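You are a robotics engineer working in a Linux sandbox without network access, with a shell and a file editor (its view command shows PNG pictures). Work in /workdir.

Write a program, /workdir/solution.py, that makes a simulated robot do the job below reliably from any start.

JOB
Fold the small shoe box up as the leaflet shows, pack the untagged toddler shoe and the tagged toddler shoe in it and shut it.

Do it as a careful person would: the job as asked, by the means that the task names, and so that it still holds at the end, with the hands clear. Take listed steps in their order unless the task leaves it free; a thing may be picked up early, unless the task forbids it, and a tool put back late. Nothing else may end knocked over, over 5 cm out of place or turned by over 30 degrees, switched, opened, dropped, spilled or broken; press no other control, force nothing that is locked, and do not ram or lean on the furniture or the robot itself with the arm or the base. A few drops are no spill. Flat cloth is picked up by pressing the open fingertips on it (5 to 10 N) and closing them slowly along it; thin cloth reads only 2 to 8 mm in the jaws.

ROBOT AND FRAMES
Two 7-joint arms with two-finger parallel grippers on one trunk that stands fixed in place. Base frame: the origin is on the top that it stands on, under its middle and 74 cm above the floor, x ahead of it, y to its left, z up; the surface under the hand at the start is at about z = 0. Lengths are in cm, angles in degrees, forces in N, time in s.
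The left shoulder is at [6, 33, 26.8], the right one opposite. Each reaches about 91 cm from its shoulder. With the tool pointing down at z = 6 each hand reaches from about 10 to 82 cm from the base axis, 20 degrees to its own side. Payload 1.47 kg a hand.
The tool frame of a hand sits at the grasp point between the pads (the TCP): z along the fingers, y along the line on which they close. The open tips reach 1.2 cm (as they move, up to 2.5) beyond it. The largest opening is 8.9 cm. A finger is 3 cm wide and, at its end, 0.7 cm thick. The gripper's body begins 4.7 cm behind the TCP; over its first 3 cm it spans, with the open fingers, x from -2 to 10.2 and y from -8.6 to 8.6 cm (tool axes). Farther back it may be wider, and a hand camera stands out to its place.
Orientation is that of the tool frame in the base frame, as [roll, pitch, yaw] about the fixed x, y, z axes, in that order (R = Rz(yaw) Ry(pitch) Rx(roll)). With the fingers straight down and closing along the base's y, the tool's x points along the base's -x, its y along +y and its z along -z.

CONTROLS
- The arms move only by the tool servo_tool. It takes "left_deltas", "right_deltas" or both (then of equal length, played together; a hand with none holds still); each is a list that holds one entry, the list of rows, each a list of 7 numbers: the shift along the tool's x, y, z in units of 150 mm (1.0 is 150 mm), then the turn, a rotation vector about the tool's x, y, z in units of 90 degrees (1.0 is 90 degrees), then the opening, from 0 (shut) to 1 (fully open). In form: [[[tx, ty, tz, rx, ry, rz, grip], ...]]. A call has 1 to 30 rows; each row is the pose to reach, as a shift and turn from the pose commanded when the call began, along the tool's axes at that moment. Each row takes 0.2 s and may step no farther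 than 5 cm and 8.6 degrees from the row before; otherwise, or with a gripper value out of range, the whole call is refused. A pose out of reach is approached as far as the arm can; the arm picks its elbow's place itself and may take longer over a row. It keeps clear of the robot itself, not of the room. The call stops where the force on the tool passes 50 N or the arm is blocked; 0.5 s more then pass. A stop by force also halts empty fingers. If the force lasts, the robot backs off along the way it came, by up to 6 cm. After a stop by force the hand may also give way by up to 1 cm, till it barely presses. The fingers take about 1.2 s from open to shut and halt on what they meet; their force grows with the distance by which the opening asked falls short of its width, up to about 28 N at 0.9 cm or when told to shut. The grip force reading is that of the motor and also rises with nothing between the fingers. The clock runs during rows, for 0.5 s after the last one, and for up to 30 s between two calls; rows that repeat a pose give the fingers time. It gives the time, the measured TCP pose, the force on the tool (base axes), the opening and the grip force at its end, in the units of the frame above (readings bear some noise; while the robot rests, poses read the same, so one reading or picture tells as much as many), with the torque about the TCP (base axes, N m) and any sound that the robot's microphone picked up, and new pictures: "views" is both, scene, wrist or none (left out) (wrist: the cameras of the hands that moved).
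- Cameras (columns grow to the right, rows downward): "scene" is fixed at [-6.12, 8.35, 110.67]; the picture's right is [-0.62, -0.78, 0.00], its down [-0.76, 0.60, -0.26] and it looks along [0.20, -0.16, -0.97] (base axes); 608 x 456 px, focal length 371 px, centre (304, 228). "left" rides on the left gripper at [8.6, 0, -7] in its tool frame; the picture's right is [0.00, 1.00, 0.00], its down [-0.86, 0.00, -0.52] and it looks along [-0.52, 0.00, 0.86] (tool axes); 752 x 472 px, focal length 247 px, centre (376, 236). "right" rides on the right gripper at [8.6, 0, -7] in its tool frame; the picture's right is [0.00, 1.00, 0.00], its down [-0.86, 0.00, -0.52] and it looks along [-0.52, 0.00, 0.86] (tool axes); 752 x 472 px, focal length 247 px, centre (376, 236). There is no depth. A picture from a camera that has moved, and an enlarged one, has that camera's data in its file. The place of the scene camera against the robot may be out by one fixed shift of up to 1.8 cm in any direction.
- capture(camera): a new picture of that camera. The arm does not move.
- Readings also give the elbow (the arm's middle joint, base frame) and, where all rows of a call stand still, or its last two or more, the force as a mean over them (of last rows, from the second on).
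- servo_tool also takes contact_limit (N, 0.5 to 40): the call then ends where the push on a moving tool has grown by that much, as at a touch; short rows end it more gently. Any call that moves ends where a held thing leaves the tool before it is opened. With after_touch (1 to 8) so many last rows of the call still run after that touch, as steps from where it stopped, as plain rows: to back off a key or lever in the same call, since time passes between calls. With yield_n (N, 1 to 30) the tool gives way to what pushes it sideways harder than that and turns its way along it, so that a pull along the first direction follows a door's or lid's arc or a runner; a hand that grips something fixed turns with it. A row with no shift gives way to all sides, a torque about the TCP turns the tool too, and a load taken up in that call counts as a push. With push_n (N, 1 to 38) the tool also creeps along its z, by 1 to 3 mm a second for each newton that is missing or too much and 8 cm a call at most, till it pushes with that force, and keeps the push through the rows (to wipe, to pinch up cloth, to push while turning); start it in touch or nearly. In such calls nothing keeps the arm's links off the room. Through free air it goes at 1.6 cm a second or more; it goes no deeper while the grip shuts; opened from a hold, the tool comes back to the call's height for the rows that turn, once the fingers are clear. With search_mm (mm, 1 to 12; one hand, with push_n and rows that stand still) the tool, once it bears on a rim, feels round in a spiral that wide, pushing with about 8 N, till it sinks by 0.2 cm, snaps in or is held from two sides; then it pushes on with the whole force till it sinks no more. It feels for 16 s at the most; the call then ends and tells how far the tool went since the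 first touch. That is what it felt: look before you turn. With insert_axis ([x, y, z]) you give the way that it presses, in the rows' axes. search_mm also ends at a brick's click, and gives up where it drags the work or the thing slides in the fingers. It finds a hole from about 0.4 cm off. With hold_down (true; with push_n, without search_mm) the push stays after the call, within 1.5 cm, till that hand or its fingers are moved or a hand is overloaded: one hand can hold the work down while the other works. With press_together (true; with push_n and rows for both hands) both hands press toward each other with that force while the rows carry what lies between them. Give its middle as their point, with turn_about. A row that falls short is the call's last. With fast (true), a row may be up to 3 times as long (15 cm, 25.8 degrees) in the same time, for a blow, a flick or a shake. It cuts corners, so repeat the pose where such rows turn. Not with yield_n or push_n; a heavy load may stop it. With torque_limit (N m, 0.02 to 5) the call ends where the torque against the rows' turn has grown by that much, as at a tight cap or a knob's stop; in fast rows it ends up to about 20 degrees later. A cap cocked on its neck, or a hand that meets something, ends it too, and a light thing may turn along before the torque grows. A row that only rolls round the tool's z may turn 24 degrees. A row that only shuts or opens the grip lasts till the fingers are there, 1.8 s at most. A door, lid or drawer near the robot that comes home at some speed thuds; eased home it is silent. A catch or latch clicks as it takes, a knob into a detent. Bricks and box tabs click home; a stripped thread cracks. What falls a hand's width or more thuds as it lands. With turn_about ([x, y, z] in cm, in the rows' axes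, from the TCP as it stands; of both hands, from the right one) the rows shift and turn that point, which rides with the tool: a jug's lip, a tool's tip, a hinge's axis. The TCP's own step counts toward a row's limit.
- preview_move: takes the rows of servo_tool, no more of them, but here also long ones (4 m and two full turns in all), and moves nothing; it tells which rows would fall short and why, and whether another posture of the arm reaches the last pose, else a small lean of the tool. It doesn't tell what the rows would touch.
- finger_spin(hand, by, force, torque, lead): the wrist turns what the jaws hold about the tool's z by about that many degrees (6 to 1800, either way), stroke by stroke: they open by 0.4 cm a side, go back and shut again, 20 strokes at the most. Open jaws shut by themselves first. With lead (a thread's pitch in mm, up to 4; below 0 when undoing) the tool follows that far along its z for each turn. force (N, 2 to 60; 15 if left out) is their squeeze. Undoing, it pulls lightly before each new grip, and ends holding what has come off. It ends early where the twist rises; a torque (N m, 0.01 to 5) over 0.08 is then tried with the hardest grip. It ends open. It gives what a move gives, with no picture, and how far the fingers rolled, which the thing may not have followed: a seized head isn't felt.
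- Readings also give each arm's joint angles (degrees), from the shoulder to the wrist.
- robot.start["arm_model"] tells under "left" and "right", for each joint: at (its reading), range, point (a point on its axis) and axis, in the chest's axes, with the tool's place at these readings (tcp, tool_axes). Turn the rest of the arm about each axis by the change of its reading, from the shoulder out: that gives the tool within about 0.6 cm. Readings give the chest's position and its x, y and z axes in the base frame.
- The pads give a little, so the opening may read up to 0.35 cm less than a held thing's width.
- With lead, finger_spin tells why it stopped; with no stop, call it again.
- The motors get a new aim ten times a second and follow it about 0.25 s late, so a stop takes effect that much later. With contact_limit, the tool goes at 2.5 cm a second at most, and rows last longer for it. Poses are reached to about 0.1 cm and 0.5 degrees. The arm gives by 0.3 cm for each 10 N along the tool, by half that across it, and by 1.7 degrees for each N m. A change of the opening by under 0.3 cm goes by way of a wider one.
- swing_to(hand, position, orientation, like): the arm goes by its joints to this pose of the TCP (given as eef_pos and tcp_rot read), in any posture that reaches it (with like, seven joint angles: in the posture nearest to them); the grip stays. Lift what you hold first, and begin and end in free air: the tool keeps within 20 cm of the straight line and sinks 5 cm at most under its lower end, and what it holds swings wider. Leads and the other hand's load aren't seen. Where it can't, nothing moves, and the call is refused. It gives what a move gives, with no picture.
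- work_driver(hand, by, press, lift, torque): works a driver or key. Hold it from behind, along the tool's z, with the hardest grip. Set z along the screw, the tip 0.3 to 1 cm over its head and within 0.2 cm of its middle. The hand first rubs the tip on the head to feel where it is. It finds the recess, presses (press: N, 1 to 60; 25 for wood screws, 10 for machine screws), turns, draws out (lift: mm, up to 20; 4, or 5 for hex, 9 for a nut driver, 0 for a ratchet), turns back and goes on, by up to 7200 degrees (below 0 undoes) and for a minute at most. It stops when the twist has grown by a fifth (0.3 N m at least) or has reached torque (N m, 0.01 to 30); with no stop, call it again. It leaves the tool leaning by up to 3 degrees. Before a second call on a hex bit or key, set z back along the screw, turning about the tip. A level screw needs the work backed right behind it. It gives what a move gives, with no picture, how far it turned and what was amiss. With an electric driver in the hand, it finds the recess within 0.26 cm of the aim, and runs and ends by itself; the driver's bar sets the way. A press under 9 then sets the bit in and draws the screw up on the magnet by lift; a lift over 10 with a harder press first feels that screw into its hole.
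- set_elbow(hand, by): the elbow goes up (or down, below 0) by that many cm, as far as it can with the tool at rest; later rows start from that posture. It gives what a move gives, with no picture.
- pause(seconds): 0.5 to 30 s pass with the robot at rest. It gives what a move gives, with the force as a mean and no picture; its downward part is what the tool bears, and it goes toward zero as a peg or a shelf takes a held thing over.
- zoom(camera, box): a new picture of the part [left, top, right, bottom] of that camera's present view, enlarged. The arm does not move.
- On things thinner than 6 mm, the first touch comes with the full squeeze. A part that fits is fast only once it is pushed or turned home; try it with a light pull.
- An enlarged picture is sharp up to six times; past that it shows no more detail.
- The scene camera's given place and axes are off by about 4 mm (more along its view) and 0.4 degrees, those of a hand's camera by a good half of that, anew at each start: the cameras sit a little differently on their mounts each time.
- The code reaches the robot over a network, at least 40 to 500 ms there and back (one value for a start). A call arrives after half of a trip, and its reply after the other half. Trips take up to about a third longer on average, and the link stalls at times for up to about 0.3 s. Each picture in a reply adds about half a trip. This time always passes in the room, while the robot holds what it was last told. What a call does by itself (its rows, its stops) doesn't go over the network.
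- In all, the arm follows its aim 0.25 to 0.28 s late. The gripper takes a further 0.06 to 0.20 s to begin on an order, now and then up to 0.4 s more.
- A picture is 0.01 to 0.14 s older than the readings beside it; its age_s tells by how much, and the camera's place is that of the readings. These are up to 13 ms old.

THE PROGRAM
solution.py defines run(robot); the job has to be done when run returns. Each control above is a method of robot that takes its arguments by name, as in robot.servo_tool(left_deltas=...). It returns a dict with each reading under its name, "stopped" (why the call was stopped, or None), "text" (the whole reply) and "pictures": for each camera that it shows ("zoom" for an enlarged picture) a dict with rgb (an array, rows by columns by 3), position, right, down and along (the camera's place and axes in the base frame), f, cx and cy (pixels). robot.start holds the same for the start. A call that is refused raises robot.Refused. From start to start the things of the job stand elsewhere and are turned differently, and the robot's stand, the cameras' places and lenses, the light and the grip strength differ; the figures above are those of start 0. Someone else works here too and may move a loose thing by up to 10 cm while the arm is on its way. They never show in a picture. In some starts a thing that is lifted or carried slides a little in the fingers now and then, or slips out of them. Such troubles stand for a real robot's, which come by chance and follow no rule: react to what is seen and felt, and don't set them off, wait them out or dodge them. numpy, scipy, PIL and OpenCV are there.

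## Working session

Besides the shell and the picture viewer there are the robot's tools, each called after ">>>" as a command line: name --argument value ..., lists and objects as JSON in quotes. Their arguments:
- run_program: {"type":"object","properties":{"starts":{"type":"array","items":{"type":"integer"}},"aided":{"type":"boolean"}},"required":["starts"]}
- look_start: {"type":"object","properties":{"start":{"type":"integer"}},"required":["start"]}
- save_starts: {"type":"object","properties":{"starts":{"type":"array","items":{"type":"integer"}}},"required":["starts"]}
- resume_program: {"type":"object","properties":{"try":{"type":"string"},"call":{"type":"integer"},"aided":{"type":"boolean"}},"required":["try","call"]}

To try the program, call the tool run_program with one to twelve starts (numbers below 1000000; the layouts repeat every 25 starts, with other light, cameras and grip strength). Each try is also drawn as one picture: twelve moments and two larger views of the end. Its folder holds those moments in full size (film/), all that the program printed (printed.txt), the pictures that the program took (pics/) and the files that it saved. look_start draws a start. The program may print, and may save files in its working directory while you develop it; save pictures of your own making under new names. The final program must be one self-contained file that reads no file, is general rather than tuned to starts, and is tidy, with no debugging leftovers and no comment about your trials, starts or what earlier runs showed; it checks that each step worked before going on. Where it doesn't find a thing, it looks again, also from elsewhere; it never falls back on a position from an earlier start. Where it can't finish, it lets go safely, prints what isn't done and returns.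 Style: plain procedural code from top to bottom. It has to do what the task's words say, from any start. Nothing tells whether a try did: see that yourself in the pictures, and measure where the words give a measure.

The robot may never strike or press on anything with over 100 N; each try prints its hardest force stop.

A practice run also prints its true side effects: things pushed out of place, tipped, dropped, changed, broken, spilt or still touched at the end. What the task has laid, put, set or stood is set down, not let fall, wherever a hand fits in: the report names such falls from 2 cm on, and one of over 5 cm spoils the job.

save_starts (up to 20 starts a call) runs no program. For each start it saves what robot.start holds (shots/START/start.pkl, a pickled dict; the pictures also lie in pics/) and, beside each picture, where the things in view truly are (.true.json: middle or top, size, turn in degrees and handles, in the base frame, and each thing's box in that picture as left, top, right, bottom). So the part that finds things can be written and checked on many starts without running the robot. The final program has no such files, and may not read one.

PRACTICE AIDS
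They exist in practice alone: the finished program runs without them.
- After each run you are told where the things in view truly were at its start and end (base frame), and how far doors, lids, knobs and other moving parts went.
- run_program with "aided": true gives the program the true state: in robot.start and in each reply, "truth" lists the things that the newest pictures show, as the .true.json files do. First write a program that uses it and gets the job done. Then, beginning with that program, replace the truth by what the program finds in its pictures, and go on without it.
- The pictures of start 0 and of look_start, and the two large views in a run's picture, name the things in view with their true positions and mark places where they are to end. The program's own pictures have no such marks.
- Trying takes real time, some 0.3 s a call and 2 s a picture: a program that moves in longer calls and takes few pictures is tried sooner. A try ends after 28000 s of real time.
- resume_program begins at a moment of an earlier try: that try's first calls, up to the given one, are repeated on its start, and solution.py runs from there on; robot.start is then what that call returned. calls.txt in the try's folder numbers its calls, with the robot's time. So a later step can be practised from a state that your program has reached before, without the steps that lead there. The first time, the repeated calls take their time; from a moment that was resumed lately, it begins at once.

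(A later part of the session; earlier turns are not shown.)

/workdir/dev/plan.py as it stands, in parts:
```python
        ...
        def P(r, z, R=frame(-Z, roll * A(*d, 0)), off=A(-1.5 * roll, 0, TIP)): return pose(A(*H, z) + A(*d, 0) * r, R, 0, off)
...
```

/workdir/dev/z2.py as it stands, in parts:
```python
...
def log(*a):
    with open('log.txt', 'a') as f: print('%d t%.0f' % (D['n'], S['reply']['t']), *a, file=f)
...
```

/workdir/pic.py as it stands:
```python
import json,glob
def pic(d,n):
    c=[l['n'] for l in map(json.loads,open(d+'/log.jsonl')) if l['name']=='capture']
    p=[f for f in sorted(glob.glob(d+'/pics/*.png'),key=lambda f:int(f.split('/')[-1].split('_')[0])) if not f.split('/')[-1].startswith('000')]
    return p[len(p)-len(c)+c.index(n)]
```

```bash
cd /workdir && cat lt.py; cat mont.py; cat dev/z2.py
```

```text
# lt.py RUN a b hand names... : fingertip/force in box frame plus true crease angles
import json,sys,glob,numpy as np
from scipy.spatial.transform import Rotation as Rot
d=sorted(glob.glob('/workdir/runs/*'+sys.argv[1]))[-1]
a,b=int(sys.argv[2]),int(sys.argv[3]); hs=[{'l':'left','r':'right'}[c] for c in sys.argv[4]]
KEY = {'front wall': 'front', 'back wall': 'back', 'lid': 'lid', 'tuck flap': 'tuck'}
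for s,n in (('+','right '),('-','left ')):
    for x,y in (('front ear','fe'),('back ear','be'),('lid wing','w'),('outer wall','o'),('wall top','t'),('inner wall','i')): KEY[n+x]=y+s
for l in open(d+'/log.txt'):
    w=l.split()
    if int(w[0])<=a and w[2]=='look': P=np.array(w[3].split(','),float)
B=Rot.from_euler('z',P[2],degrees=True).as_matrix()
def f(v,n=1): return ','.join('%.*f'%(n,x) for x in v)
for l in map(json.loads,open(d+'/log.jsonl')):
    r=l['r']
    if a<=l['n']<=b and 'left_eef_pos' in r and l['name']!='capture':
        o=[]; T={}
        for t in r.get('truth') or []:
            k=t['name'][15:]
            if k in KEY: T[KEY[k]]='%.0f'%t['now']
            if t['name']=='small shoe box': T['box']=f((np.array(t['centre'])-P*(1,1,0))@B)+',%.0f'%((t['yaw']-P[2]+180)%360-180)
        for h in hs:
            R=Rot.from_euler('xyz',r[h+'_tcp_rot'],degrees=True).as_matrix(); w=r[h+'_width']
            p=(r[h+'_eef_pos']+R[:,2]*(-3.2+np.sqrt(5.7**2-(w/2-.85)**2))-P*(1,1,0))@B
            o.append('%s(%s) F(%s) w%.1f'%(h[0],f(p),f(np.array(r.get(h+'_mean force',r[h+'_wrist_force']))@B,0),w))
        print(l['n'],'t%.0f'%r['t'],''.join(k[0]+str(len(v[0])) for k,v in l['kw'].items() if 'delt' in k) or l['name'][:2],*o,*['%s=%s'%(k,T.get(k,'?')) for k in sys.argv[5:]],(r['stopped'] or '')[15:50],r.get('heard') or '')
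import sys,glob,cv2,numpy as np
from pic import pic
# mont.py [run] name[:x0,y0,x1,y1] ... -> m.png
a=sys.argv[1:]; d=sorted(glob.glob('/workdir/runs/*'))[-1]

T=[]
for s in a:
    if s[0]=='@': d=sorted(glob.glob('/workdir/runs/*%s'%s[1:]))[-1]; continue
    n,*c=s.split(':'); f=n if '/' in n else pic(d,int(n[1:])) if n[0]=='n' else glob.glob(d+'/**/%s*.png'%n,recursive=True)[0]; im=cv2.imread(f)
    if c: x0,y0,x1,y1=map(int,c[0].split(',')); im=im[y0:y1,x0:x1]
    k=min(500/im.shape[1],380/im.shape[0]) if sum(x[0]!='@' for x in a)>1 else 1000/im.shape[1]; im=cv2.resize(im,None,fx=k,fy=k,interpolation=cv2.INTER_AREA if k<1 else cv2.INTER_CUBIC)
    cv2.putText(im,n[-14:],(4,14),0,.45,(255,255,0)); T.append(im)
W=max(t.shape[1] for t in T); H=max(t.shape[0] for t in T); n=min(len(T),2 if len(T)<=4 else 3)
M=np.zeros((H*((len(T)+n-1)//n),W*n,3),np.uint8)
for i,t in enumerate(T): M[i//n*H:i//n*H+t.shape[0],i%n*W:i%n*W+t.shape[1]]=t
cv2.imwrite('/workdir/m.png',M)


import json, time, traceback, pickle
np.set_printoptions(precision=1, suppress=True, linewidth=250)
KEY = {'front wall': 'front', 'back wall': 'back', 'lid': 'lid', 'tuck flap': 'tuck'}
for _s, _n in ((1, 'right '), (-1, 'left ')):
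    for _a, _b in (('front ear',) * 2, ('back ear',) * 2, ('lid wing', 'wing'), ('outer wall', 'outer'), ('wall top', 'top'), ('inner wall', 'inner')): KEY[_n + _a] = _b, _s
D = dict(n=0, T={}, shown={}, pics=0, drags=0, mishaps=[], fmax=0)
def nm(k): return k if isinstance(k, str) else ''.join(w[0] for w in k[0].split()) + '+-'[k[1] < 0]
def f1(v): return ','.join('%.1f' % x for x in v)
def log(*a):
    with open('log.txt', 'a') as f: print('%d t%.0f' % (D['n'], S['reply']['t']), *a, file=f)
_call, _look, _drag, _arrange, _persist, _run, _shoe, _fit, _letgo, _survey, _transfer, _viewof = call, look, drag, arrange, persist, run, look_at_shoe, fit, let_go, survey, transfer, view_of
def call(name, **kw):
    D['n'] += 1
    try: r = _call(name, **kw)
    except S['robot'].Refused as e:
        D['n'] -= 1; log('REFUSED', name, str(e)[:120]); raise
    for o in r.get('truth', []) or []: D['T'][o['name'].replace('small shoe box ', '')] = dict(o, n=D['n'])
    if name == 'capture': D['pics'] += 1
    with open('log.jsonl', 'a') as f: f.write(json.dumps({'n': D['n'], 'name': name, 'kw': kw, 'r': {k: v for k, v in r.items() if k not in ('pictures',)}}, default=lambda o: np.asarray(o).tolist()) + '\n')
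    if r.get('stopped'): log('  stop', name, kw.get('hand') or [k[:5] for k in kw if 'deltas' in k], r['stopped'][:110])
    if r.get('heard'): log('  heard', r['heard'][:80])
    return r
def true_place():
    T = {k: o for k, o in D['T'].items() if o['n'] >= D['T'].get('small shoe box', {'n': 0})['n'] - 1}
    if 'small shoe box' not in T: return None
    c = np.array(T['small shoe box']['centre'], float); num = 0
    for k, q in (('tuck flap', 23.27j), ('lid', 12.17j), ('back wall', 5.7j), ('front wall', -5.7j), ('left outer wall', -8.05), ('right outer wall', 8.05), ('left wall top', -14.45), ('right wall top', 14.45)):
        if k in T and abs(T[k]['pivot'][2]) < .25: d = T[k]['pivot'] - c; num += complex(d[0], d[1]) * np.conj(q)
    return A(*c[:2], np.degrees(np.angle(num)) if num else T['small shoe box']['yaw'])
def err():
    p = true_place()
    return '' if p is None else 'err(%s)' % f1([*(S['place'] - p)[:2], wrap(S['place'][2] - p[2])])
def fit(views, *a, **k):
    D['f'] = f = _fit(views, *a, **k); return f
def quality(): return 'r%d w%d d%.2f' % (D['f']['right'], D['f']['wrong'], D['f']['doubt'])
def save():
    pickle.dump({k: v for k, v in S.items() if k not in ('robot', 'reply', 'room', 'loose', 'fixed')}, open('S%04d.pkl' % D['n'], 'wb'))
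def look(expected=None, views=None):
    _look(expected, views)
    true = {KEY[k]: o['now'] for k, o in D['T'].items() if k in KEY}; out = []
    for k in PANELS:
        a, b = S['fold'].get(k, 0), true.get(k, S['fold'].get(k, 0)); old = D['shown'].get(k, (0, 0))
        if max(abs(a - old[0]), abs(b - old[1])) > 4: out.append('%s=%.0f' % (nm(k), a) + ('/%.0f' % b if true else '')); D['shown'][k] = a, b
    log('look', f1(S['place']), err(), quality(), *out)
_approach = approach
def approach(way):
    p = S['place']; r = _approach(way); log('  hover', way[0][0], f1(D['f']['place'] - p), err(), quality()); return r
def view_of(*a):
    log('  view_of', f1(a[0]), a[1], quality() if 'f' in D else ''); return _viewof(*a)
def drag(way, end):
    D['drags'] += 1; log('drag', way[0][0], f1(way[1][0]), '->', f1(end)); _drag(way, end)
def arrange(steps):
    t = time.process_time(); how = _arrange(steps); log('arranged m%.1f' % judge(steps[0], S['place'][None])[0][0], [(w[0][0], w[3]) for w in how.values() if w], 'cpu%.0f' % (time.process_time() - t)); return how
def shoes_err():
    out = []
    for s, k in zip(S['shoes'], ('untagged toddler shoe', 'tagged toddler shoe')):
        o = D['T'].get(k); out.append('%s r%d' % (f1(s['place']), s['roll']) + (' err(%s)' % f1([*(s['place'][:2] - o['centre'][:2]), wrap(s['place'][2] - o['yaw'] + 90)]) if o else ''))
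    return ' | '.join(out)
def look_at_shoe(shoe, views):
    _shoe(shoe, views); log('shoes', shoes_err())
def survey():
    _survey(); log('survey wall', S['wall'], shoes_err(), [round(float(s['tag']), 1) for s in S['shoes']], S['mounts'])
    np.savez_compressed('fixed.npz', fixed=np.float16(S['fixed']))
def persist(what, action, *arguments):
    log('==', what); save()
    return _persist(what, action, *arguments)
for _name in ('make_fold', 'move_aside', 'pack', 'close'):
    def _wrap(action):
        def wrapped(*a):
            try: return action(*a)
            except Again as e:
                log('AGAIN', str(e)[:150], '>'.join(f.name for f in traceback.extract_tb(e.__traceback__)[1:])); D['mishaps'].append('%d:%s' % (D['n'], str(e)[:30])); raise
        return wrapped
    globals()[_name] = _wrap(globals()[_name])
def run(robot):
    try: _run(robot)
    except Exception:
        print(traceback.format_exc()[-700:])
    log('END'); print('calls', D['n'], 'pics', D['pics'], 'drags', D['drags'], 'cpu %.0f' % time.process_time(), D['mishaps'][:8])
```

```bash
cd /workdir && python3 lt.py 062_start50 586 616 lr o- t- i- fe- be- back box; echo; python3 lt.py 062_start51 538 560 lr o- t- i- fe- be- back box; echo; python3 lt.py 062_start50 510 535 lr o+ t+ i+ fe+ be+ back box
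```

```text
586 t1091 sw l(14.0,-20.6,35.5) F(-1,-0,0) w3.1 r(-27.9,9.6,35.8) F(-1,0,-1) w5.3 o-=? t-=3 i-=42 fe-=? be-=? back=? box=0.0,0.0,0.1,1  
587 t1092 l1 l(14.0,-20.6,35.6) F(-0,0,-0) w4.0 r(-27.9,9.6,35.8) F(0,-0,-0) w5.3 o-=? t-=3 i-=42 fe-=? be-=? back=? box=0.0,0.0,0.1,1  
588 t1094 sw l(7.7,-2.0,9.0) F(-0,0,0) w4.0 r(-27.9,9.6,35.8) F(0,-0,-0) w5.3 o-=? t-=? i-=? fe-=91 be-=? back=90 box=0.0,0.0,0.1,1  
589 t1095 l2 l(7.8,-2.1,9.0) F(-0,0,1) w4.0 r(-27.9,9.6,35.8) F(-0,1,-1) w5.3 o-=? t-=? i-=? fe-=91 be-=? back=90 box=0.0,0.0,0.1,1  
591 t1097 l5 l(7.9,-2.0,2.9) F(-0,-0,0) w4.0 r(-27.9,9.6,35.8) F(0,-1,0) w5.3 o-=? t-=? i-=? fe-=91 be-=94 back=90 box=0.0,0.0,0.1,1  
592 t1098 l2 l(8.0,-1.9,2.9) F(0,-0,-0) w1.8 r(-27.9,9.6,35.8) F(-0,1,0) w5.3 o-=? t-=? i-=? fe-=91 be-=94 back=90 box=0.0,0.0,0.1,1  
593 t1100 l4 l(8.0,-1.9,2.9) F(0,0,-0) w0.7 r(-27.9,9.6,35.8) F(0,-0,0) w5.3 o-=? t-=? i-=? fe-=91 be-=94 back=90 box=0.1,-0.1,0.1,1  
594 t1102 l4 l(7.8,-1.9,2.9) F(3,1,10) w0.7 r(-27.9,9.6,35.8) F(-0,-0,-0) w5.3 o-=? t-=? i-=? fe-=91 be-=94 back=90 box=0.0,0.0,0.1,1  
595 t1103 r1 l(7.8,-1.9,2.9) F(3,1,10) w0.7 r(-27.9,9.6,36.8) F(1,-0,-0) w8.8 o-=? t-=? i-=? fe-=91 be-=94 back=90 box=-0.1,-0.1,0.1,1  
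596 t1104 sw l(7.8,-1.9,2.9) F(3,1,10) w0.7 r(-25.4,10.6,23.5) F(-1,-1,-0) w8.8 o-=? t-=? i-=? fe-=91 be-=94 back=90 box=-0.1,-0.1,0.1,1  
597 t1106 sw l(7.8,-1.9,2.9) F(2,0,9) w0.7 r(-17.7,-0.5,33.6) F(0,-0,1) w8.8 o-=? t-=? i-=? fe-=91 be-=94 back=90 box=-0.1,-0.1,0.1,1  
598 t1108 sw l(7.8,-1.9,2.9) F(1,1,9) w0.7 r(-23.2,1.7,13.8) F(-1,-1,1) w8.8 o-=? t-=3 i-=42 fe-=91 be-=? back=90 box=-0.1,-0.1,0.1,1  
599 t1110 r2 l(7.8,-1.9,2.9) F(2,-1,9) w0.7 r(-23.2,1.7,13.6) F(-0,0,-1) w8.8 o-=? t-=3 i-=42 fe-=91 be-=? back=90 box=-0.1,-0.1,0.1,1  
601 t1112 r5 l(7.8,-1.9,2.9) F(2,-0,9) w0.7 r(-23.4,1.8,5.8) F(-0,-1,-0) w8.8 o-=38 t-=3 i-=42 fe-=? be-=? back=90 box=-0.1,-0.0,0.1,1  
602 t1117 r23 l(7.8,-1.9,2.9) F(2,-0,9) w0.7 r(-11.9,1.8,6.7) F(-1,-1,2) w8.9 o-=72 t-=7 i-=73 fe-=91 be-=94 back=? box=-0.1,-0.1,0.1,1  
603 t1121 r16 l(7.8,-1.9,2.9) F(2,0,9) w0.7 r(-6.9,1.9,6.6) F(-0,-0,1) w3.8 o-=88 t-=7 i-=90 fe-=91 be-=94 back=? box=-0.1,-0.1,0.1,1  
604 t1124 r11 l(7.7,-1.9,2.9) F(-1,0,8) w0.7 r(-6.9,1.4,3.3) F(2,-5,13) w3.0 o-=90 t-=12 i-=136 fe-=91 be-=90 back=? box=-0.1,-0.0,0.1,-0  
605 t1127 r9 l(7.7,-1.9,2.9) F(-0,1,9) w0.7 r(-8.0,1.4,3.1) F(-2,-7,17) w0.6 o-=90 t-=54 i-=125 fe-=90 be-=90 back=? box=-0.2,0.0,0.1,-0  
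606 t1130 r8 l(7.7,-1.9,2.9) F(0,2,9) w0.7 r(-8.0,0.9,2.9) F(-2,-11,26) w0.6 o-=90 t-=55 i-=125 fe-=90 be-=90 back=? box=-0.2,0.1,0.1,-0  
607 t1131 r4 l(7.7,-1.9,2.9) F(-0,2,9) w0.7 r(-8.0,0.8,2.7) F(-1,-13,29) w0.6 o-=90 t-=55 i-=124 fe-=90 be-=90 back=? box=-0.2,0.1,0.1,-0  
608 t1133 r5 l(7.7,-1.9,2.9) F(-1,3,10) w0.7 r(-8.0,0.7,2.5) F(-1,-15,30) w0.6 o-=90 t-=55 i-=124 fe-=90 be-=90 back=? box=-0.2,0.1,0.1,-0  
609 t1134 r4 l(7.7,-1.9,2.9) F(-1,3,10) w0.7 r(-8.0,0.6,2.3) F(-1,-17,31) w0.6 o-=90 t-=55 i-=124 fe-=90 be-=90 back=? box=-0.2,0.1,0.1,-0  
610 t1137 r10 l(7.6,-1.7,2.9) F(-5,6,9) w0.7 r(-7.9,1.4,2.9) F(2,-6,9) w2.2 o-=90 t-=46 i-=121 fe-=90 be-=90 back=? box=-0.2,0.6,0.1,-2  
611 t1138 r5 l(7.6,-1.9,2.9) F(-1,1,9) w0.6 r(-7.9,-1.6,9.5) F(0,-0,0) w2.2 o-=65 t-=32 i-=75 fe-=90 be-=? back=? box=-0.3,-0.1,0.1,1  
612 t1140 l3 l(7.7,-1.9,2.9) F(-0,0,-0) w2.6 r(-7.9,-1.6,9.5) F(0,-0,0) w2.2 o-=65 t-=32 i-=75 fe-=90 be-=? back=? box=-0.2,-0.1,0.1,1  
613 t1141 l2 l(7.9,-1.9,5.6) F(-1,-0,0) w2.6 r(-7.9,-1.6,9.5) F(-0,-0,0) w2.2 o-=65 t-=32 i-=75 fe-=90 be-=? back=? box=-0.2,-0.1,0.1,1  
614 t1142 l3 l(7.9,-2.0,12.3) F(0,0,-0) w2.6 r(-7.9,-1.6,9.5) F(0,0,0) w2.2 o-=65 t-=32 i-=75 fe-=90 be-=89 back=? box=-0.2,-0.1,0.1,1  

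538 t1023 sw l(7.8,-3.0,35.5) F(0,0,0) w3.1 r(-23.1,22.4,35.8) F(0,1,-0) w5.3 o-=? t-=? i-=? fe-=? be-=? back=89 box=0.1,0.2,0.1,1  
539 t1024 l1 l(7.8,-3.0,35.6) F(-0,-0,0) w4.0 r(-23.1,22.4,35.8) F(0,-0,-0) w5.3 o-=? t-=? i-=? fe-=? be-=? back=89 box=0.1,0.2,0.1,1  
540 t1026 sw l(7.8,-2.0,9.0) F(-0,0,0) w4.0 r(-23.1,22.4,35.8) F(-0,-0,0) w5.3 o-=? t-=? i-=? fe-=90 be-=? back=89 box=0.1,0.2,0.1,1  
541 t1027 l2 l(7.8,-2.0,9.0) F(0,0,0) w4.0 r(-23.1,22.4,35.8) F(0,0,0) w5.3 o-=? t-=? i-=? fe-=90 be-=? back=89 box=0.1,0.2,0.1,1  
543 t1029 l5 l(7.9,-1.8,2.9) F(-0,-0,0) w4.0 r(-23.1,22.4,35.8) F(-0,1,0) w5.3 o-=? t-=? i-=? fe-=90 be-=94 back=89 box=0.1,0.2,0.1,1  
544 t1030 l2 l(7.8,-1.7,2.8) F(-1,-0,0) w1.8 r(-23.1,22.4,35.8) F(0,-0,0) w5.3 o-=? t-=? i-=? fe-=90 be-=94 back=89 box=0.1,0.2,0.1,1  
545 t1032 l4 l(7.8,-1.7,2.8) F(-0,-0,-0) w0.6 r(-23.1,22.4,35.8) F(-0,-0,0) w5.3 o-=? t-=? i-=? fe-=90 be-=94 back=89 box=-0.1,0.1,0.1,1  
546 t1034 l4 l(7.9,-1.8,2.8) F(-1,5,13) w0.6 r(-23.1,22.4,35.8) F(0,0,0) w5.3 o-=? t-=? i-=? fe-=90 be-=94 back=89 box=0.0,0.0,0.1,1  
547 t1035 r1 l(7.9,-1.8,2.8) F(-1,5,13) w0.6 r(-23.1,22.4,36.8) F(0,0,0) w8.8 o-=? t-=? i-=? fe-=90 be-=94 back=89 box=0.0,0.0,0.1,1  
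548 t1037 sw l(7.8,-1.8,2.8) F(0,4,13) w0.6 r(-23.2,1.7,13.8) F(1,0,-0) w8.8 o-=? t-=-1 i-=46 fe-=90 be-=? back=89 box=0.0,0.0,0.1,1  
549 t1038 r2 l(7.9,-1.8,2.8) F(0,3,12) w0.6 r(-23.3,1.7,13.7) F(-0,1,-0) w8.8 o-=? t-=-1 i-=46 fe-=90 be-=? back=89 box=0.0,0.0,0.1,1  
551 t1040 r5 l(7.8,-1.9,2.8) F(-1,3,12) w0.6 r(-23.3,1.8,5.8) F(0,-0,-1) w8.8 o-=37 t-=-1 i-=46 fe-=? be-=? back=89 box=0.0,0.0,0.1,1  
552 t1046 r23 l(7.9,-1.9,2.8) F(1,2,13) w0.6 r(-11.8,1.8,6.5) F(-2,1,2) w8.9 o-=73 t-=3 i-=79 fe-=90 be-=94 back=? box=-0.1,-0.1,0.1,1  
553 t1050 r16 l(7.8,-1.9,2.8) F(1,2,12) w0.6 r(-6.8,1.8,6.5) F(-1,-1,0) w3.8 o-=88 t-=4 i-=94 fe-=90 be-=94 back=? box=-0.1,-0.1,0.1,1  
554 t1053 r11 l(7.8,-1.9,2.8) F(-0,1,11) w0.6 r(-6.8,1.5,3.3) F(2,-6,13) w3.0 o-=90 t-=8 i-=140 fe-=90 be-=90 back=? box=-0.1,-0.1,0.1,1  
555 t1055 r9 l(7.8,-1.9,2.8) F(-1,2,12) w0.7 r(-7.9,1.5,3.3) F(1,-9,16) w0.7 o-=90 t-=51 i-=127 fe-=90 be-=90 back=? box=-0.1,0.1,0.1,-0  
556 t1058 r8 l(7.8,-1.9,2.8) F(-1,2,11) w0.7 r(-7.9,1.3,3.0) F(0,-12,25) w0.7 o-=90 t-=54 i-=125 fe-=90 be-=90 back=? box=-0.1,0.1,0.1,-0  
557 t1059 r4 l(7.8,-1.9,2.8) F(-2,3,12) w0.7 r(-7.9,1.2,2.9) F(1,-14,26) w0.7 o-=90 t-=54 i-=125 fe-=90 be-=90 back=? box=-0.1,0.1,0.1,-0  
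558 t1061 r5 l(7.8,-1.8,2.9) F(-2,3,12) w0.7 r(-8.0,1.2,2.8) F(0,-15,28) w0.7 o-=90 t-=55 i-=125 fe-=90 be-=90 back=? box=-0.1,0.1,0.1,-0  
559 t1062 r4 l(7.7,-1.6,2.8) F(-5,7,15) w0.7 r(-7.9,1.8,2.4) F(3,-22,38) w0.7 o-=90 t-=55 i-=125 fe-=90 be-=90 back=? box=-0.1,0.7,0.1,-2 4 (right hand): the force on the to 
560 t1064 l3 l(7.6,-1.7,2.9) F(0,0,-0) w2.7 r(-8.0,1.5,2.3) F(0,-1,0) w0.7 o-=90 t-=55 i-=124 fe-=90 be-=90 back=? box=-0.2,0.5,0.1,-1  

511 t957 l6 l(23.3,2.0,5.7) F(-0,-0,-0) w8.8 r(-8.4,3.2,5.8) F(-0,-0,12) w0.0 o+=37 t+=2 i+=43 fe+=? be+=? back=92 box=-0.1,-0.3,0.1,1  
512 t962 l23 l(11.6,1.8,6.5) F(2,-1,2) w8.7 r(-8.4,3.2,5.8) F(0,-1,11) w0.0 o+=66 t+=6 i+=68 fe+=91 be+=90 back=? box=-0.3,-0.5,0.1,-1  
513 t966 l16 l(6.7,1.8,6.4) F(1,-1,0) w3.9 r(-8.4,3.2,5.7) F(-0,-1,11) w0.0 o+=86 t+=6 i+=101 fe+=91 be+=90 back=? box=-0.3,-0.5,0.1,-1  
514 t970 l11 l(6.8,1.8,2.4) F(0,0,0) w3.0 r(-8.4,3.2,5.7) F(-1,-1,12) w0.0 o+=90 t+=16 i+=141 fe+=90 be+=90 back=91 box=-0.3,-0.5,0.1,-1  
515 t972 l9 l(7.7,1.9,2.0) F(-3,1,0) w0.6 r(-8.4,3.2,5.7) F(0,-1,11) w0.0 o+=90 t+=54 i+=126 fe+=90 be+=90 back=91 box=-0.1,-0.5,0.1,-1  
516 t974 l8 l(7.7,1.7,1.5) F(3,3,12) w0.7 r(-8.4,3.2,5.7) F(0,-1,12) w0.0 o+=90 t+=57 i+=122 fe+=90 be+=90 back=91 box=-0.1,-0.5,0.1,-1  
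517 t976 l4 l(7.7,1.7,1.4) F(5,3,16) w0.6 r(-8.4,3.2,5.7) F(-0,-1,12) w0.0 o+=90 t+=68 i+=112 fe+=90 be+=90 back=91 box=-0.1,-0.5,0.1,-1  
518 t977 l5 l(7.7,1.6,1.4) F(4,3,19) w0.6 r(-8.4,3.2,5.7) F(-0,-1,11) w0.0 o+=90 t+=69 i+=111 fe+=90 be+=90 back=91 box=-0.1,-0.5,0.1,-1  
519 t979 l4 l(7.7,1.6,1.3) F(10,5,29) w0.6 r(-8.4,3.2,5.7) F(-0,-1,11) w0.0 o+=90 t+=72 i+=108 fe+=90 be+=90 back=91 box=-0.1,-0.5,0.1,-1  
520 t980 l5 l(7.7,1.5,1.1) F(1,0,3) w0.6 r(-8.5,3.1,5.9) F(-0,-1,1) w0.0 o+=90 t+=93 i+=87 fe+=90 be+=90 back=91 box=-0.1,-0.5,0.1,0 4 (left hand): the held thing left  click, click
521 t981 r4 l(7.7,1.5,1.1) F(1,1,1) w0.6 r(-8.4,3.1,5.8) F(-1,2,11) w0.0 o+=90 t+=93 i+=87 fe+=90 be+=90 back=91 box=-0.1,-0.5,0.1,-1  
522 t983 r3 l(7.7,1.5,1.1) F(2,1,1) w0.6 r(-8.4,3.0,5.7) F(-1,2,13) w0.0 o+=90 t+=93 i+=87 fe+=90 be+=90 back=91 box=-0.1,-0.5,0.1,-1  
523 t984 l3 l(7.6,1.5,1.1) F(11,8,31) w0.6 r(-8.4,3.0,5.8) F(-2,1,13) w0.0 o+=90 t+=93 i+=87 fe+=90 be+=90 back=91 box=-0.2,-0.4,0.1,-1 3 (left hand): the held thing left  
524 t985 l2 l(7.6,1.6,1.1) F(1,1,3) w0.6 r(-8.5,3.0,5.9) F(-1,-0,2) w0.0 o+=90 t+=93 i+=87 fe+=90 be+=90 back=90 box=-0.3,-0.5,0.1,0 2 (left hand): the held thing left  
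525 t986 r4 l(7.5,1.6,1.1) F(1,1,2) w0.6 r(-8.5,2.8,5.7) F(0,1,7) w0.0 o+=90 t+=93 i+=87 fe+=90 be+=90 back=91 box=-0.3,-0.5,0.1,0  
526 t988 r4 l(7.5,1.6,1.1) F(1,1,0) w0.6 r(-8.6,2.7,5.6) F(-1,2,12) w0.0 o+=90 t+=93 i+=87 fe+=90 be+=90 back=91 box=-0.3,-0.5,0.1,0  
527 t989 r3 l(7.5,1.6,1.1) F(1,1,1) w0.6 r(-8.6,2.7,5.6) F(-1,2,13) w0.0 o+=90 t+=93 i+=87 fe+=90 be+=90 back=91 box=-0.3,-0.5,0.1,0  
528 t990 l2 l(7.5,1.6,1.1) F(2,0,3) w0.6 r(-8.6,2.7,5.7) F(-1,0,3) w0.0 o+=90 t+=93 i+=87 fe+=90 be+=90 back=91 box=-0.3,-0.5,0.1,0 2 (left hand): the held thing left  
529 t992 r4 l(7.5,1.6,1.1) F(0,0,1) w0.6 r(-8.6,2.6,5.6) F(-1,1,7) w0.0 o+=90 t+=93 i+=87 fe+=90 be+=90 back=91 box=-0.4,-0.5,0.1,0  
530 t993 r4 l(7.5,1.6,1.2) F(1,0,2) w0.6 r(-8.6,2.6,4.9) F(-0,0,2) w0.0 o+=90 t+=93 i+=87 fe+=90 be+=90 back=91 box=-0.4,-0.5,0.1,0  
531 t994 r4 l(7.5,1.6,1.2) F(0,0,2) w0.6 r(-8.6,2.6,4.4) F(-0,-0,0) w0.0 o+=90 t+=93 i+=87 fe+=90 be+=90 back=91 box=-0.4,-0.5,0.1,0  
532 t996 r5 l(7.5,1.6,1.2) F(0,0,2) w0.6 r(-8.5,2.6,3.7) F(0,-0,0) w0.0 o+=90 t+=93 i+=87 fe+=90 be+=90 back=91 box=-0.4,-0.5,0.1,0  
533 t997 l2 l(7.4,1.6,1.1) F(3,11,34) w0.7 r(-8.6,2.6,3.8) F(1,-0,-1) w0.0 o+=90 t+=93 i+=87 fe+=90 be+=90 back=91 box=-0.5,-0.7,0.1,1  
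534 t1000 l11 l(7.8,1.8,2.1) F(0,0,0) w2.2 r(-8.6,2.6,3.7) F(0,1,-0) w0.0 o+=90 t+=92 i+=87 fe+=90 be+=90 back=? box=0.0,-0.4,0.2,-1  
535 t1001 l5 l(7.8,-1.6,9.2) F(-0,1,-1) w2.2 r(-8.6,2.6,3.7) F(-1,-0,-1) w0.0 o+=90 t+=92 i+=87 fe+=90 be+=90 back=? box=0.1,-0.4,0.1,-1  
```

```bash
cd /workdir && for r in 52 55 58 61 62; do echo == $r; grep -n "outer', -1\|click\|o-=" runs/062_start$r/log.txt | cut -c1-170; done
```

```text
== 52
110:551 t1069   heard click, click
112:557 t1075 == folding the crease ('outer', -1)
119:601 t1151 look 27.1,34.2,131.1 err(-0.0,0.1,-0.1) r203 w10 d0.06 w+=92/92 o-=40/40 i-=45/46
120:601 t1151 == folding the crease ('outer', -1)
128:650 t1243 look 22.1,34.3,100.4 err(-0.2,0.1,0.4) r153 w2 d0.06 back=84/84 o-=88/90 t-=85/75 i-=93/104
132:676 t1292   heard click, click
== 55
115:609 t1182   heard click, click
117:615 t1189 == folding the crease ('outer', -1)
124:659 t1263 look 23.3,29.3,85.8 err(-0.1,-0.1,0.3) r198 w9 d0.06 tuck=64/61 w+=95/94 fe-=90/92 o-=38/39 i-=45/46
125:659 t1263 == folding the crease ('outer', -1)
131:684 t1310   heard click, click
133:694 t1322 look 23.5,29.4,85.5 err(-0.1,-0.0,0.0) r156 w5 d0.06 back=84/84 fe-=81/90 o-=88/90 t-=95/87 i-=78/92
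== 58
103:507 t1068   heard click, click
105:516 t1081 == folding the crease ('outer', -1)
109:545 t1137 look 39.4,4.5,121.1 err(0.0,0.0,-0.2) r220 w19 d0.05 front=89/90 w+=94/93 o-=40/39 i-=45/39
110:545 t1137 == folding the crease ('outer', -1)
117:590 t1250 look 37.9,7.7,107.4 err(-0.1,0.1,0.2) r164 w1 d0.06 back=85/91 be-=94/89 o-=63/63 t-=16/32 i-=90/75
121:615 t1316   heard click, click
122:622 t1327 look 38.1,7.6,107.3 err(-0.1,0.0,-0.0) r174 w3 d0.06 back=84/84 o-=89/90 t-=90/87 i-=90/93
== 61
102:532 t1038   heard click, click
104:538 t1045 == folding the crease ('outer', -1)
111:582 t1125 look 32.7,37.0,71.9 err(0.1,-0.1,-0.2) r225 w8 d0.06 tuck=65/63 w+=93/93 o-=38/39 i-=45/46
112:582 t1125 == folding the crease ('outer', -1)
116:612 t1180 look 32.7,37.1,72.4 err(0.1,-0.1,0.1) r158 w18 d0.06 back=85/91 be-=93/88 o-=63/63 t-=12/30 i-=94/76
121:646 t1242 look 33.1,37.1,73.0 err(0.1,0.0,0.3) r172 w12 d0.05 back=84/84 o-=54/54 t-=14/42 i-=96/69
125:678 t1309 look 33.2,37.1,73.2 err(0.1,0.0,0.5) r175 w8 d0.06 lid=-4/-1 t+=90/84 i+=90/96 fe-=83/90 o-=88/90 t-=74/74 i-=83/105
133:735 t1435   heard click, click
== 62
87:468 t974   heard click, click
89:474 t980 == folding the crease ('outer', -1)
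93:503 t1032 look 37.6,6.7,112.7 err(0.1,0.1,-0.7) r220 w20 d0.05 tuck=68/61 w+=93/94 o-=39/40 i-=46/42
94:503 t1032 == folding the crease ('outer', -1)
101:547 t1125   heard click, click
102:554 t1134 look 34.5,9.9,114.5 err(0.0,0.0,-0.0) r171 w2 d0.06 back=85/84 be-=93/90 o-=89/90 t-=92/87 i-=90/92
```

```bash
cd /workdir && cat > an5.py <<'E'
import json,sys,glob,numpy as np
from scipy.spatial.transform import Rotation as Rot
KEY = {'front wall': 'front', 'back wall': 'back', 'lid': 'lid', 'tuck flap': 'tuck'}
for s,n in (('+','right '),('-','left ')):
    for x,y in (('front ear','fe'),('back ear','be'),('lid wing','w'),('outer wall','o'),('wall top','t'),('inner wall','i')): KEY[n+x]=y+s
for d in sorted(glob.glob('/workdir/runs/%s_*'%sys.argv[1])):
    L=list(map(json.loads,open(d+'/log.jsonl'))); looks={int(l.split()[0]):np.array(l.split()[3].split(','),float) for l in open(d+'/log.txt') if l.split()[2]=='look'}
    T={}
    for i,l in enumerate(L):
        r=l['r']
        for t in r.get('truth') or []:
            if t['name'][15:] in KEY: T[KEY[t['name'][15:]]]=(t['now'],l['n'])
        k=[k for k in l['kw'] if 'delt' in k]
        if k and len(l['kw'][k[0]][0])==11 and abs(l['kw'][k[0]][0][-1][-1]-3/8.88)<1e-3:
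            h=k[0][:-7]; P=looks[max(n for n in looks if n<=l['n'])]; B=Rot.from_euler('z',P[2],degrees=True).as_matrix()
            R=Rot.from_euler('xyz',r[h+'_tcp_rot'],degrees=True).as_matrix(); w=r[h+'_width']
            p=(r[h+'_eef_pos']+R[:,2]*(-3.2+np.sqrt(5.7**2-(w/2-.85)**2))-P*(1,1,0))@B
            s='+' if p[0]>0 else '-'
            clicks=[m['n'] for m in L[i:i+10] if 'click' in (m['r'].get('heard') or '')]
            print(d[-2:],l['n'],s,h[0],p.round(1),(np.array(r.get(h+'_mean force',r[h+'_wrist_force']))@B).round(0),*['%s=%.0f%s'%(k,T[k][0],'' if T[k][1]==l['n'] else '?') for k in ('back','lid','tuck','w'+s,'t'+s,'i'+s)],clicks)
E
python3 an5.py 062; python3 an5.py 060
```

```text
50 514 + l [6.8 1.8 2.4] [0. 0. 0.] back=91 lid=-3? tuck=60? w+=124 t+=16 i+=141 [520]
50 604 - r [-6.9  1.4  3.3] [ 2. -5. 13.] back=90? lid=-0? tuck=60? w-=108 t-=12 i-=136 []
50 636 - r [-6.9  1.3  3.2] [ 0. -6. 13.] back=84? lid=4? tuck=60? w-=108 t-=41 i-=110 []
50 669 - r [-6.9  1.2  3.1] [-1. -5. 12.] back=84? lid=8? tuck=60? w-=109 t-=41 i-=109 []
50 698 - r [-7.   1.1  2.9] [ 1. -5. 13.] back=84? lid=7? tuck=60? w-=114 t-=41 i-=111 []
50 730 - r [-6.8  1.4  3. ] [-1. -7. 13.] back=83? lid=9? tuck=60? w-=112 t-=41 i-=108 []
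50 763 - r [-6.9  1.2  2.9] [-0. -6. 13.] back=83? lid=11? tuck=60? w-=117 t-=40 i-=111 []
51 473 + l [6.8 1.7 2.3] [-1. -1. -0.] back=91 lid=-3? tuck=61? w+=121 t+=15 i+=141 [478]
51 554 - r [-6.8  1.5  3.3] [ 2. -6. 13.] back=89? lid=-0? tuck=62? w-=108 t-=8 i-=140 []
52 547 + l [6.8 1.8 2.4] [-1.  1. -1.] back=90 lid=-3? tuck=53? w+=117 t+=16 i+=141 [551]
52 635 - r [-6.8  1.3  3.2] [ 1. -6. 11.] back=90? lid=-0? tuck=46? w-=111 t-=9 i-=139 []
52 670 - r [-7.   1.8  2.3] [-0. -0. -0.] back=84 lid=-1? tuck=46? w-=108 t-=74 i-=106 [676]
55 604 + l [6.9 2.  2.2] [-1. -0.  1.] back=91 lid=-2 tuck=61? w+=124 t+=14 i+=142 [609]
55 678 - r [-6.7  1.4  3.2] [-1. -5. 12.] back=91? lid=-1? tuck=61? w-=111 t-=8 i-=139 [684]
56 550 + l [6.9 1.8 2.6] [ 1.  3. 12.] back=91 lid=-6? tuck=59? w+=136 t+=39 i+=132 []
58 505 + l [7.  1.7 2.3] [-1.  0.  1.] back=91 lid=-4? tuck=61? w+=120 t+=103 i+=56 [507]
58 579 - r [-6.8  1.4  3.2] [-0. -8. 14.] back=91? lid=-1? tuck=61? w-=109 t-=16 i-=131 []
58 610 - r [-6.9  1.1  3.1] [ 1. -7. 15.] back=84? lid=-1? tuck=62? w-=112 t-=41 i-=110 [615]
60 453 + r [7.  1.7 2.2] [-1. -0.  1.] back=91 lid=-3? tuck=60? w+=117 t+=18 i+=140 [458]
60 558 - l [-6.8  1.8  2.6] [ 0.  0. -1.] back=87 lid=-1? tuck=63? w-=115 t-=-1 i-=38? []
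60 735 - l [-6.7  1.9  4. ] [-1. -0.  2.] back=84 lid=-1? tuck=61? w-=100 t-=1? i-=90 []
60 766 - l [-6.9  2.4  3.1] [  1. -10.  18.] back=84 lid=-0? tuck=62? w-=110 t-=2? i-=90 []
60 808 - l [-7.1  1.7  2.3] [-0. -0. -0.] back=84 lid=-1? tuck=62? w-=128? t-=1 i-=90 []
61 527 + l [6.9 1.9 2.2] [-1. -0.  1.] back=91 lid=-3? tuck=61? w+=122 t+=16 i+=140 [532]
61 602 - r [-6.5  1.4  3.2] [ 1. -5. 11.] back=91? lid=-1? tuck=63? w-=110 t-=8 i-=139 []
61 631 - r [-6.7  1.2  3.1] [ 2. -5. 12.] back=84? lid=-0? tuck=63? w-=111 t-=38 i-=113 []
61 665 - r [-6.8  1.3  3.1] [ 2. -4.  9.] back=84? lid=-1? tuck=63? w-=108 t-=55 i-=96 []
61 696 - r [-6.8  1.5  3.2] [ 1. -5.  8.] back=84? lid=-1? tuck=63? w-=109 t-=74 i-=105 []
61 728 - r [-7.1  1.9  2.3] [-1. -0.  0.] back=84 lid=-1? tuck=63? w-=111 t-=75 i-=104 [735]
62 463 + l [6.8 1.8 2.3] [-1.  1.  1.] back=91 lid=-4? tuck=60? w+=120 t+=14 i+=141 [468]
62 541 - r [-6.9  1.3  3.1] [-1. -7. 14.] back=89? lid=-0? tuck=60? w-=108 t-=11 i-=137 [547]
10 481 + l [6.8 1.9 2.3] [-1. -0.  1.] back=91 lid=-12 tuck=48? w+=112 t+=15 i+=141 [486]
10 582 - r [-6.3  1.4  3.1] [-2. -7. 17.] back=91? lid=-1? tuck=59? w-=112 t-=8 i-=140 [586]
11 645 + l [6.2 2.1 5.9] [1. 1. 6.] back=81 lid=-7 tuck=73? w+=96 t+=-1? i+=111 []
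t2 717 + l [6.8 1.9 2.5] [-1. -1.  1.] back=91 lid=-17 tuck=54? w+=104 t+=12 i+=142 [722]
t3 568 + l [6.9 1.8 2.2] [-1. -0.  0.] back=32 lid=-0? tuck=74? w+=90? t+=13 i+=141 [572]
t3 677 - r [-6.8  1.6  2.3] [ 0. -0.  1.] back=32 lid=-1? tuck=60? w-=95? t-=17 i-=140 [682]
t4 648 + l [6.8 1.9 2.3] [-1. -3.  3.] back=91 lid=-16 tuck=50? w+=107 t+=13 i+=142 [652]
t4 758 - r [-7.1  2.   2.3] [ 1. -0.  1.] back=85 lid=-7? tuck=59? w-=94? t-=14 i-=140 [763]
t5 771 + l [6.8 1.6 2.3] [-1. -1.  1.] back=91 lid=-16? tuck=54? w+=105 t+=11 i+=142 [776]
t5 879 - r [-7.2  1.9  2.2] [1. 1. 1.] back=85 lid=-8? tuck=61? w-=95 t-=18 i-=140 [884]
t6 689 + l [6.8 1.6 2.2] [-2. -1.  2.] back=91 lid=-16? tuck=55? w+=103 t+=12 i+=142 [694]
t6 787 - r [-6.9  1.9  2.3] [ 3.  0. -0.] back=86 lid=-7? tuck=61? w-=98 t-=13 i-=142 [792]
t7 655 + l [6.8 1.8 2.1] [-2.  0.  0.] back=91 lid=-17 tuck=54? w+=110 t+=14 i+=142 [660]
t7 770 - r [-6.4  1.5  3.1] [-5. -8. 20.] back=84 lid=-1? tuck=60? w-=110 t-=11 i-=137 []
t7 799 - r [-6.5  1.4  3. ] [-1. -8. 16.] back=84 lid=-0? tuck=60? w-=112 t-=34 i-=116 [803]
t8 472 + l [6.7 1.8 2.3] [-1. -1. -1.] back=91 lid=-14 tuck=53? w+=113 t+=14 i+=140 [478]
t8 612 - r [-5.9  1.6  5.4] [-3.  0.  3.] back=87 lid=-0? tuck=62? w-=96 t-=-3 i-=120 []
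t8 646 - r [-7.   2.1  2.3] [ 0. -0.  1.] back=87? lid=-1? tuck=61? w-=113 t-=14 i-=142 [650]
```

```bash
cd /workdir && python3 lt.py 062_start50 510 520 l w+ lid tuck back box| cut -c1-130; python3 lt.py 062_start50 601 612 r w- lid tuck back box | cut -c1-130;  python3 lt.py 062_start55 675 690 r w- lid tuck back t- i- box | cut -c1-150; python3 lt.py 062_start61 725 736 r w- lid tuck back t- i- box | cut -c1-150
```

```text
511 t957 l6 l(23.3,2.0,5.7) F(-0,-0,-0) w8.8 w+=? lid=-1 tuck=? back=92 box=-0.1,-0.3,0.1,1  
512 t962 l23 l(11.6,1.8,6.5) F(2,-1,2) w8.7 w+=156 lid=? tuck=? back=? box=-0.3,-0.5,0.1,-1  
513 t966 l16 l(6.7,1.8,6.4) F(1,-1,0) w3.9 w+=144 lid=-3 tuck=? back=? box=-0.3,-0.5,0.1,-1  
514 t970 l11 l(6.8,1.8,2.4) F(0,0,0) w3.0 w+=124 lid=? tuck=? back=91 box=-0.3,-0.5,0.1,-1  
515 t972 l9 l(7.7,1.9,2.0) F(-3,1,0) w0.6 w+=110 lid=? tuck=? back=91 box=-0.1,-0.5,0.1,-1  
516 t974 l8 l(7.7,1.7,1.5) F(3,3,12) w0.7 w+=110 lid=? tuck=? back=91 box=-0.1,-0.5,0.1,-1  
517 t976 l4 l(7.7,1.7,1.4) F(5,3,16) w0.6 w+=111 lid=? tuck=? back=91 box=-0.1,-0.5,0.1,-1  
518 t977 l5 l(7.7,1.6,1.4) F(4,3,19) w0.6 w+=111 lid=? tuck=? back=91 box=-0.1,-0.5,0.1,-1  
519 t979 l4 l(7.7,1.6,1.3) F(10,5,29) w0.6 w+=112 lid=? tuck=? back=91 box=-0.1,-0.5,0.1,-1  
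520 t980 l5 l(7.7,1.5,1.1) F(1,0,3) w0.6 w+=112 lid=? tuck=? back=91 box=-0.1,-0.5,0.1,0 4 (left hand): the held thing left  click
601 t1112 r5 r(-23.4,1.8,5.8) F(-0,-1,-0) w8.8 w-=? lid=-0 tuck=? back=90 box=-0.1,-0.0,0.1,1  
602 t1117 r23 r(-11.9,1.8,6.7) F(-1,-1,2) w8.9 w-=154 lid=? tuck=? back=? box=-0.1,-0.1,0.1,1  
603 t1121 r16 r(-6.9,1.9,6.6) F(-0,-0,1) w3.8 w-=102 lid=? tuck=? back=? box=-0.1,-0.1,0.1,1  
604 t1124 r11 r(-6.9,1.4,3.3) F(2,-5,13) w3.0 w-=108 lid=? tuck=? back=? box=-0.1,-0.0,0.1,-0  
605 t1127 r9 r(-8.0,1.4,3.1) F(-2,-7,17) w0.6 w-=98 lid=? tuck=? back=? box=-0.2,0.0,0.1,-0  
606 t1130 r8 r(-8.0,0.9,2.9) F(-2,-11,26) w0.6 w-=97 lid=? tuck=? back=? box=-0.2,0.1,0.1,-0  
607 t1131 r4 r(-8.0,0.8,2.7) F(-1,-13,29) w0.6 w-=97 lid=? tuck=? back=? box=-0.2,0.1,0.1,-0  
608 t1133 r5 r(-8.0,0.7,2.5) F(-1,-15,30) w0.6 w-=97 lid=? tuck=? back=? box=-0.2,0.1,0.1,-0  
609 t1134 r4 r(-8.0,0.6,2.3) F(-1,-17,31) w0.6 w-=97 lid=? tuck=? back=? box=-0.2,0.1,0.1,-0  
610 t1137 r10 r(-7.9,1.4,2.9) F(2,-6,9) w2.2 w-=98 lid=? tuck=? back=? box=-0.2,0.6,0.1,-2  
611 t1138 r5 r(-7.9,-1.6,9.5) F(0,-0,0) w2.2 w-=95 lid=? tuck=? back=? box=-0.3,-0.1,0.1,1  
612 t1140 l3 r(-7.9,-1.6,9.5) F(0,-0,0) w2.2 w-=94 lid=? tuck=? back=? box=-0.2,-0.1,0.1,1  
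675 t1286 r6 r(-23.2,1.9,5.8) F(-0,-0,1) w8.8 w-=? lid=-1 tuck=? back=91 t-=-1 i-=46 box=-0.1,-0.2,0.1,0  
676 t1292 r23 r(-11.8,1.7,6.5) F(-2,-0,2) w9.0 w-=157 lid=? tuck=? back=? t-=3 i-=74 box=-0.1,-0.3,0.1,0  
677 t1296 r16 r(-6.6,1.8,6.5) F(-0,-0,1) w3.8 w-=96 lid=? tuck=? back=? t-=4 i-=93 box=-0.1,-0.3,0.1,0  
678 t1299 r11 r(-6.7,1.4,3.2) F(-1,-5,12) w3.1 w-=111 lid=? tuck=? back=? t-=8 i-=139 box=-0.1,-0.3,0.1,0  
679 t1302 r9 r(-7.9,1.8,2.1) F(-4,-2,7) w0.6 w-=103 lid=? tuck=? back=? t-=54 i-=125 box=-0.1,-0.3,0.1,0  
680 t1304 r8 r(-7.9,1.9,1.6) F(-6,0,8) w0.6 w-=? lid=? tuck=? back=84 t-=55 i-=124 box=-0.1,-0.3,0.1,0  
681 t1306 r4 r(-7.8,1.8,1.5) F(-9,1,14) w0.7 w-=? lid=? tuck=? back=84 t-=67 i-=112 box=0.0,-0.3,0.1,0  
682 t1307 r5 r(-7.8,1.8,1.3) F(-10,0,18) w0.6 w-=? lid=? tuck=? back=84 t-=84 i-=96 box=0.0,-0.3,0.1,0 5 (right hand): the held thing left 
683 t1308 r2 r(-7.7,1.8,1.3) F(-9,4,17) w0.7 w-=? lid=? tuck=? back=84 t-=87 i-=93 box=0.0,-0.3,0.1,-1  
684 t1310 r4 r(-7.8,1.8,1.3) F(-3,1,3) w0.7 w-=? lid=? tuck=? back=84 t-=87 i-=93 box=0.0,-0.3,0.1,-1 3 (right hand): the held thing left click, click
685 t1311 l4 r(-7.8,1.8,1.3) F(-2,0,3) w0.7 w-=? lid=? tuck=? back=84 t-=87 i-=93 box=0.1,-0.3,0.1,-1  
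686 t1312 r3 r(-7.7,1.8,1.3) F(-10,3,20) w0.7 w-=? lid=? tuck=? back=84 t-=88 i-=93 box=0.1,-0.3,0.1,-1 3 (right hand): the held thing left 
687 t1314 r2 r(-7.6,1.8,1.3) F(-10,1,20) w0.7 w-=? lid=? tuck=? back=84 t-=88 i-=92 box=0.1,-0.3,0.1,-1  
688 t1316 r10 r(-7.7,2.0,2.1) F(-0,0,0) w2.1 w-=102 lid=? tuck=? back=? t-=87 i-=92 box=0.1,-0.3,0.1,-1  
689 t1318 r5 r(-7.8,-1.7,9.1) F(-1,-0,-0) w2.1 w-=96 lid=? tuck=? back=? t-=87 i-=92 box=0.1,-0.3,0.1,-1  
690 t1320 l3 r(-7.8,-1.7,9.1) F(0,-0,-0) w2.1 w-=96 lid=? tuck=? back=? t-=87 i-=92 box=0.1,-0.3,0.1,-1  
725 t1409 r5 r(-23.5,2.0,5.7) F(0,-1,0) w8.8 w-=? lid=-1 tuck=? back=84 t-=75 i-=104 box=-0.1,-0.1,0.1,-0  
726 t1414 r23 r(-11.9,2.0,6.4) F(-1,-0,1) w8.8 w-=96 lid=? tuck=? back=? t-=75 i-=104 box=-0.1,-0.1,0.1,-0  
727 t1418 r16 r(-7.0,2.0,6.5) F(0,0,-0) w3.8 w-=96 lid=-1 tuck=? back=? t-=75 i-=104 box=-0.1,-0.1,0.1,-0  
728 t1421 r11 r(-7.1,1.9,2.3) F(-1,-0,0) w3.1 w-=111 lid=? tuck=? back=84 t-=75 i-=104 box=-0.1,-0.1,0.1,-0  
729 t1423 r9 r(-7.9,1.9,2.1) F(-1,0,2) w0.6 w-=102 lid=? tuck=? back=84 t-=74 i-=106 box=-0.1,-0.1,0.1,-0  
730 t1426 r8 r(-7.9,1.9,1.8) F(-3,0,9) w0.6 w-=102 lid=? tuck=? back=84 t-=74 i-=106 box=-0.1,-0.1,0.1,-0  
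731 t1427 r4 r(-7.9,1.9,1.5) F(-5,0,10) w0.6 w-=102 lid=? tuck=? back=84 t-=77 i-=103 box=-0.1,-0.1,0.1,-0  
732 t1429 r5 r(-7.9,1.9,1.5) F(-5,1,12) w0.6 w-=102 lid=? tuck=? back=84 t-=81 i-=99 box=-0.0,-0.2,0.1,-0  
733 t1430 r4 r(-7.9,1.9,1.4) F(-9,1,17) w0.6 w-=102 lid=? tuck=? back=84 t-=85 i-=96 box=-0.0,-0.2,0.1,-0  
734 t1432 r5 r(-7.8,1.9,1.3) F(-11,2,20) w0.7 w-=103 lid=? tuck=? back=84 t-=87 i-=93 box=-0.0,-0.2,0.1,-0  
735 t1435 r11 r(-8.0,1.8,2.2) F(-0,-0,-0) w2.3 w-=101 lid=? tuck=? back=84 t-=86 i-=93 box=-0.1,-0.2,0.2,-0  click, click
736 t1437 r5 r(-8.1,-1.7,9.6) F(-1,-0,0) w2.3 w-=96 lid=? tuck=? back=? t-=86 i-=93 box=-0.1,-0.2,0.1,-0  
```

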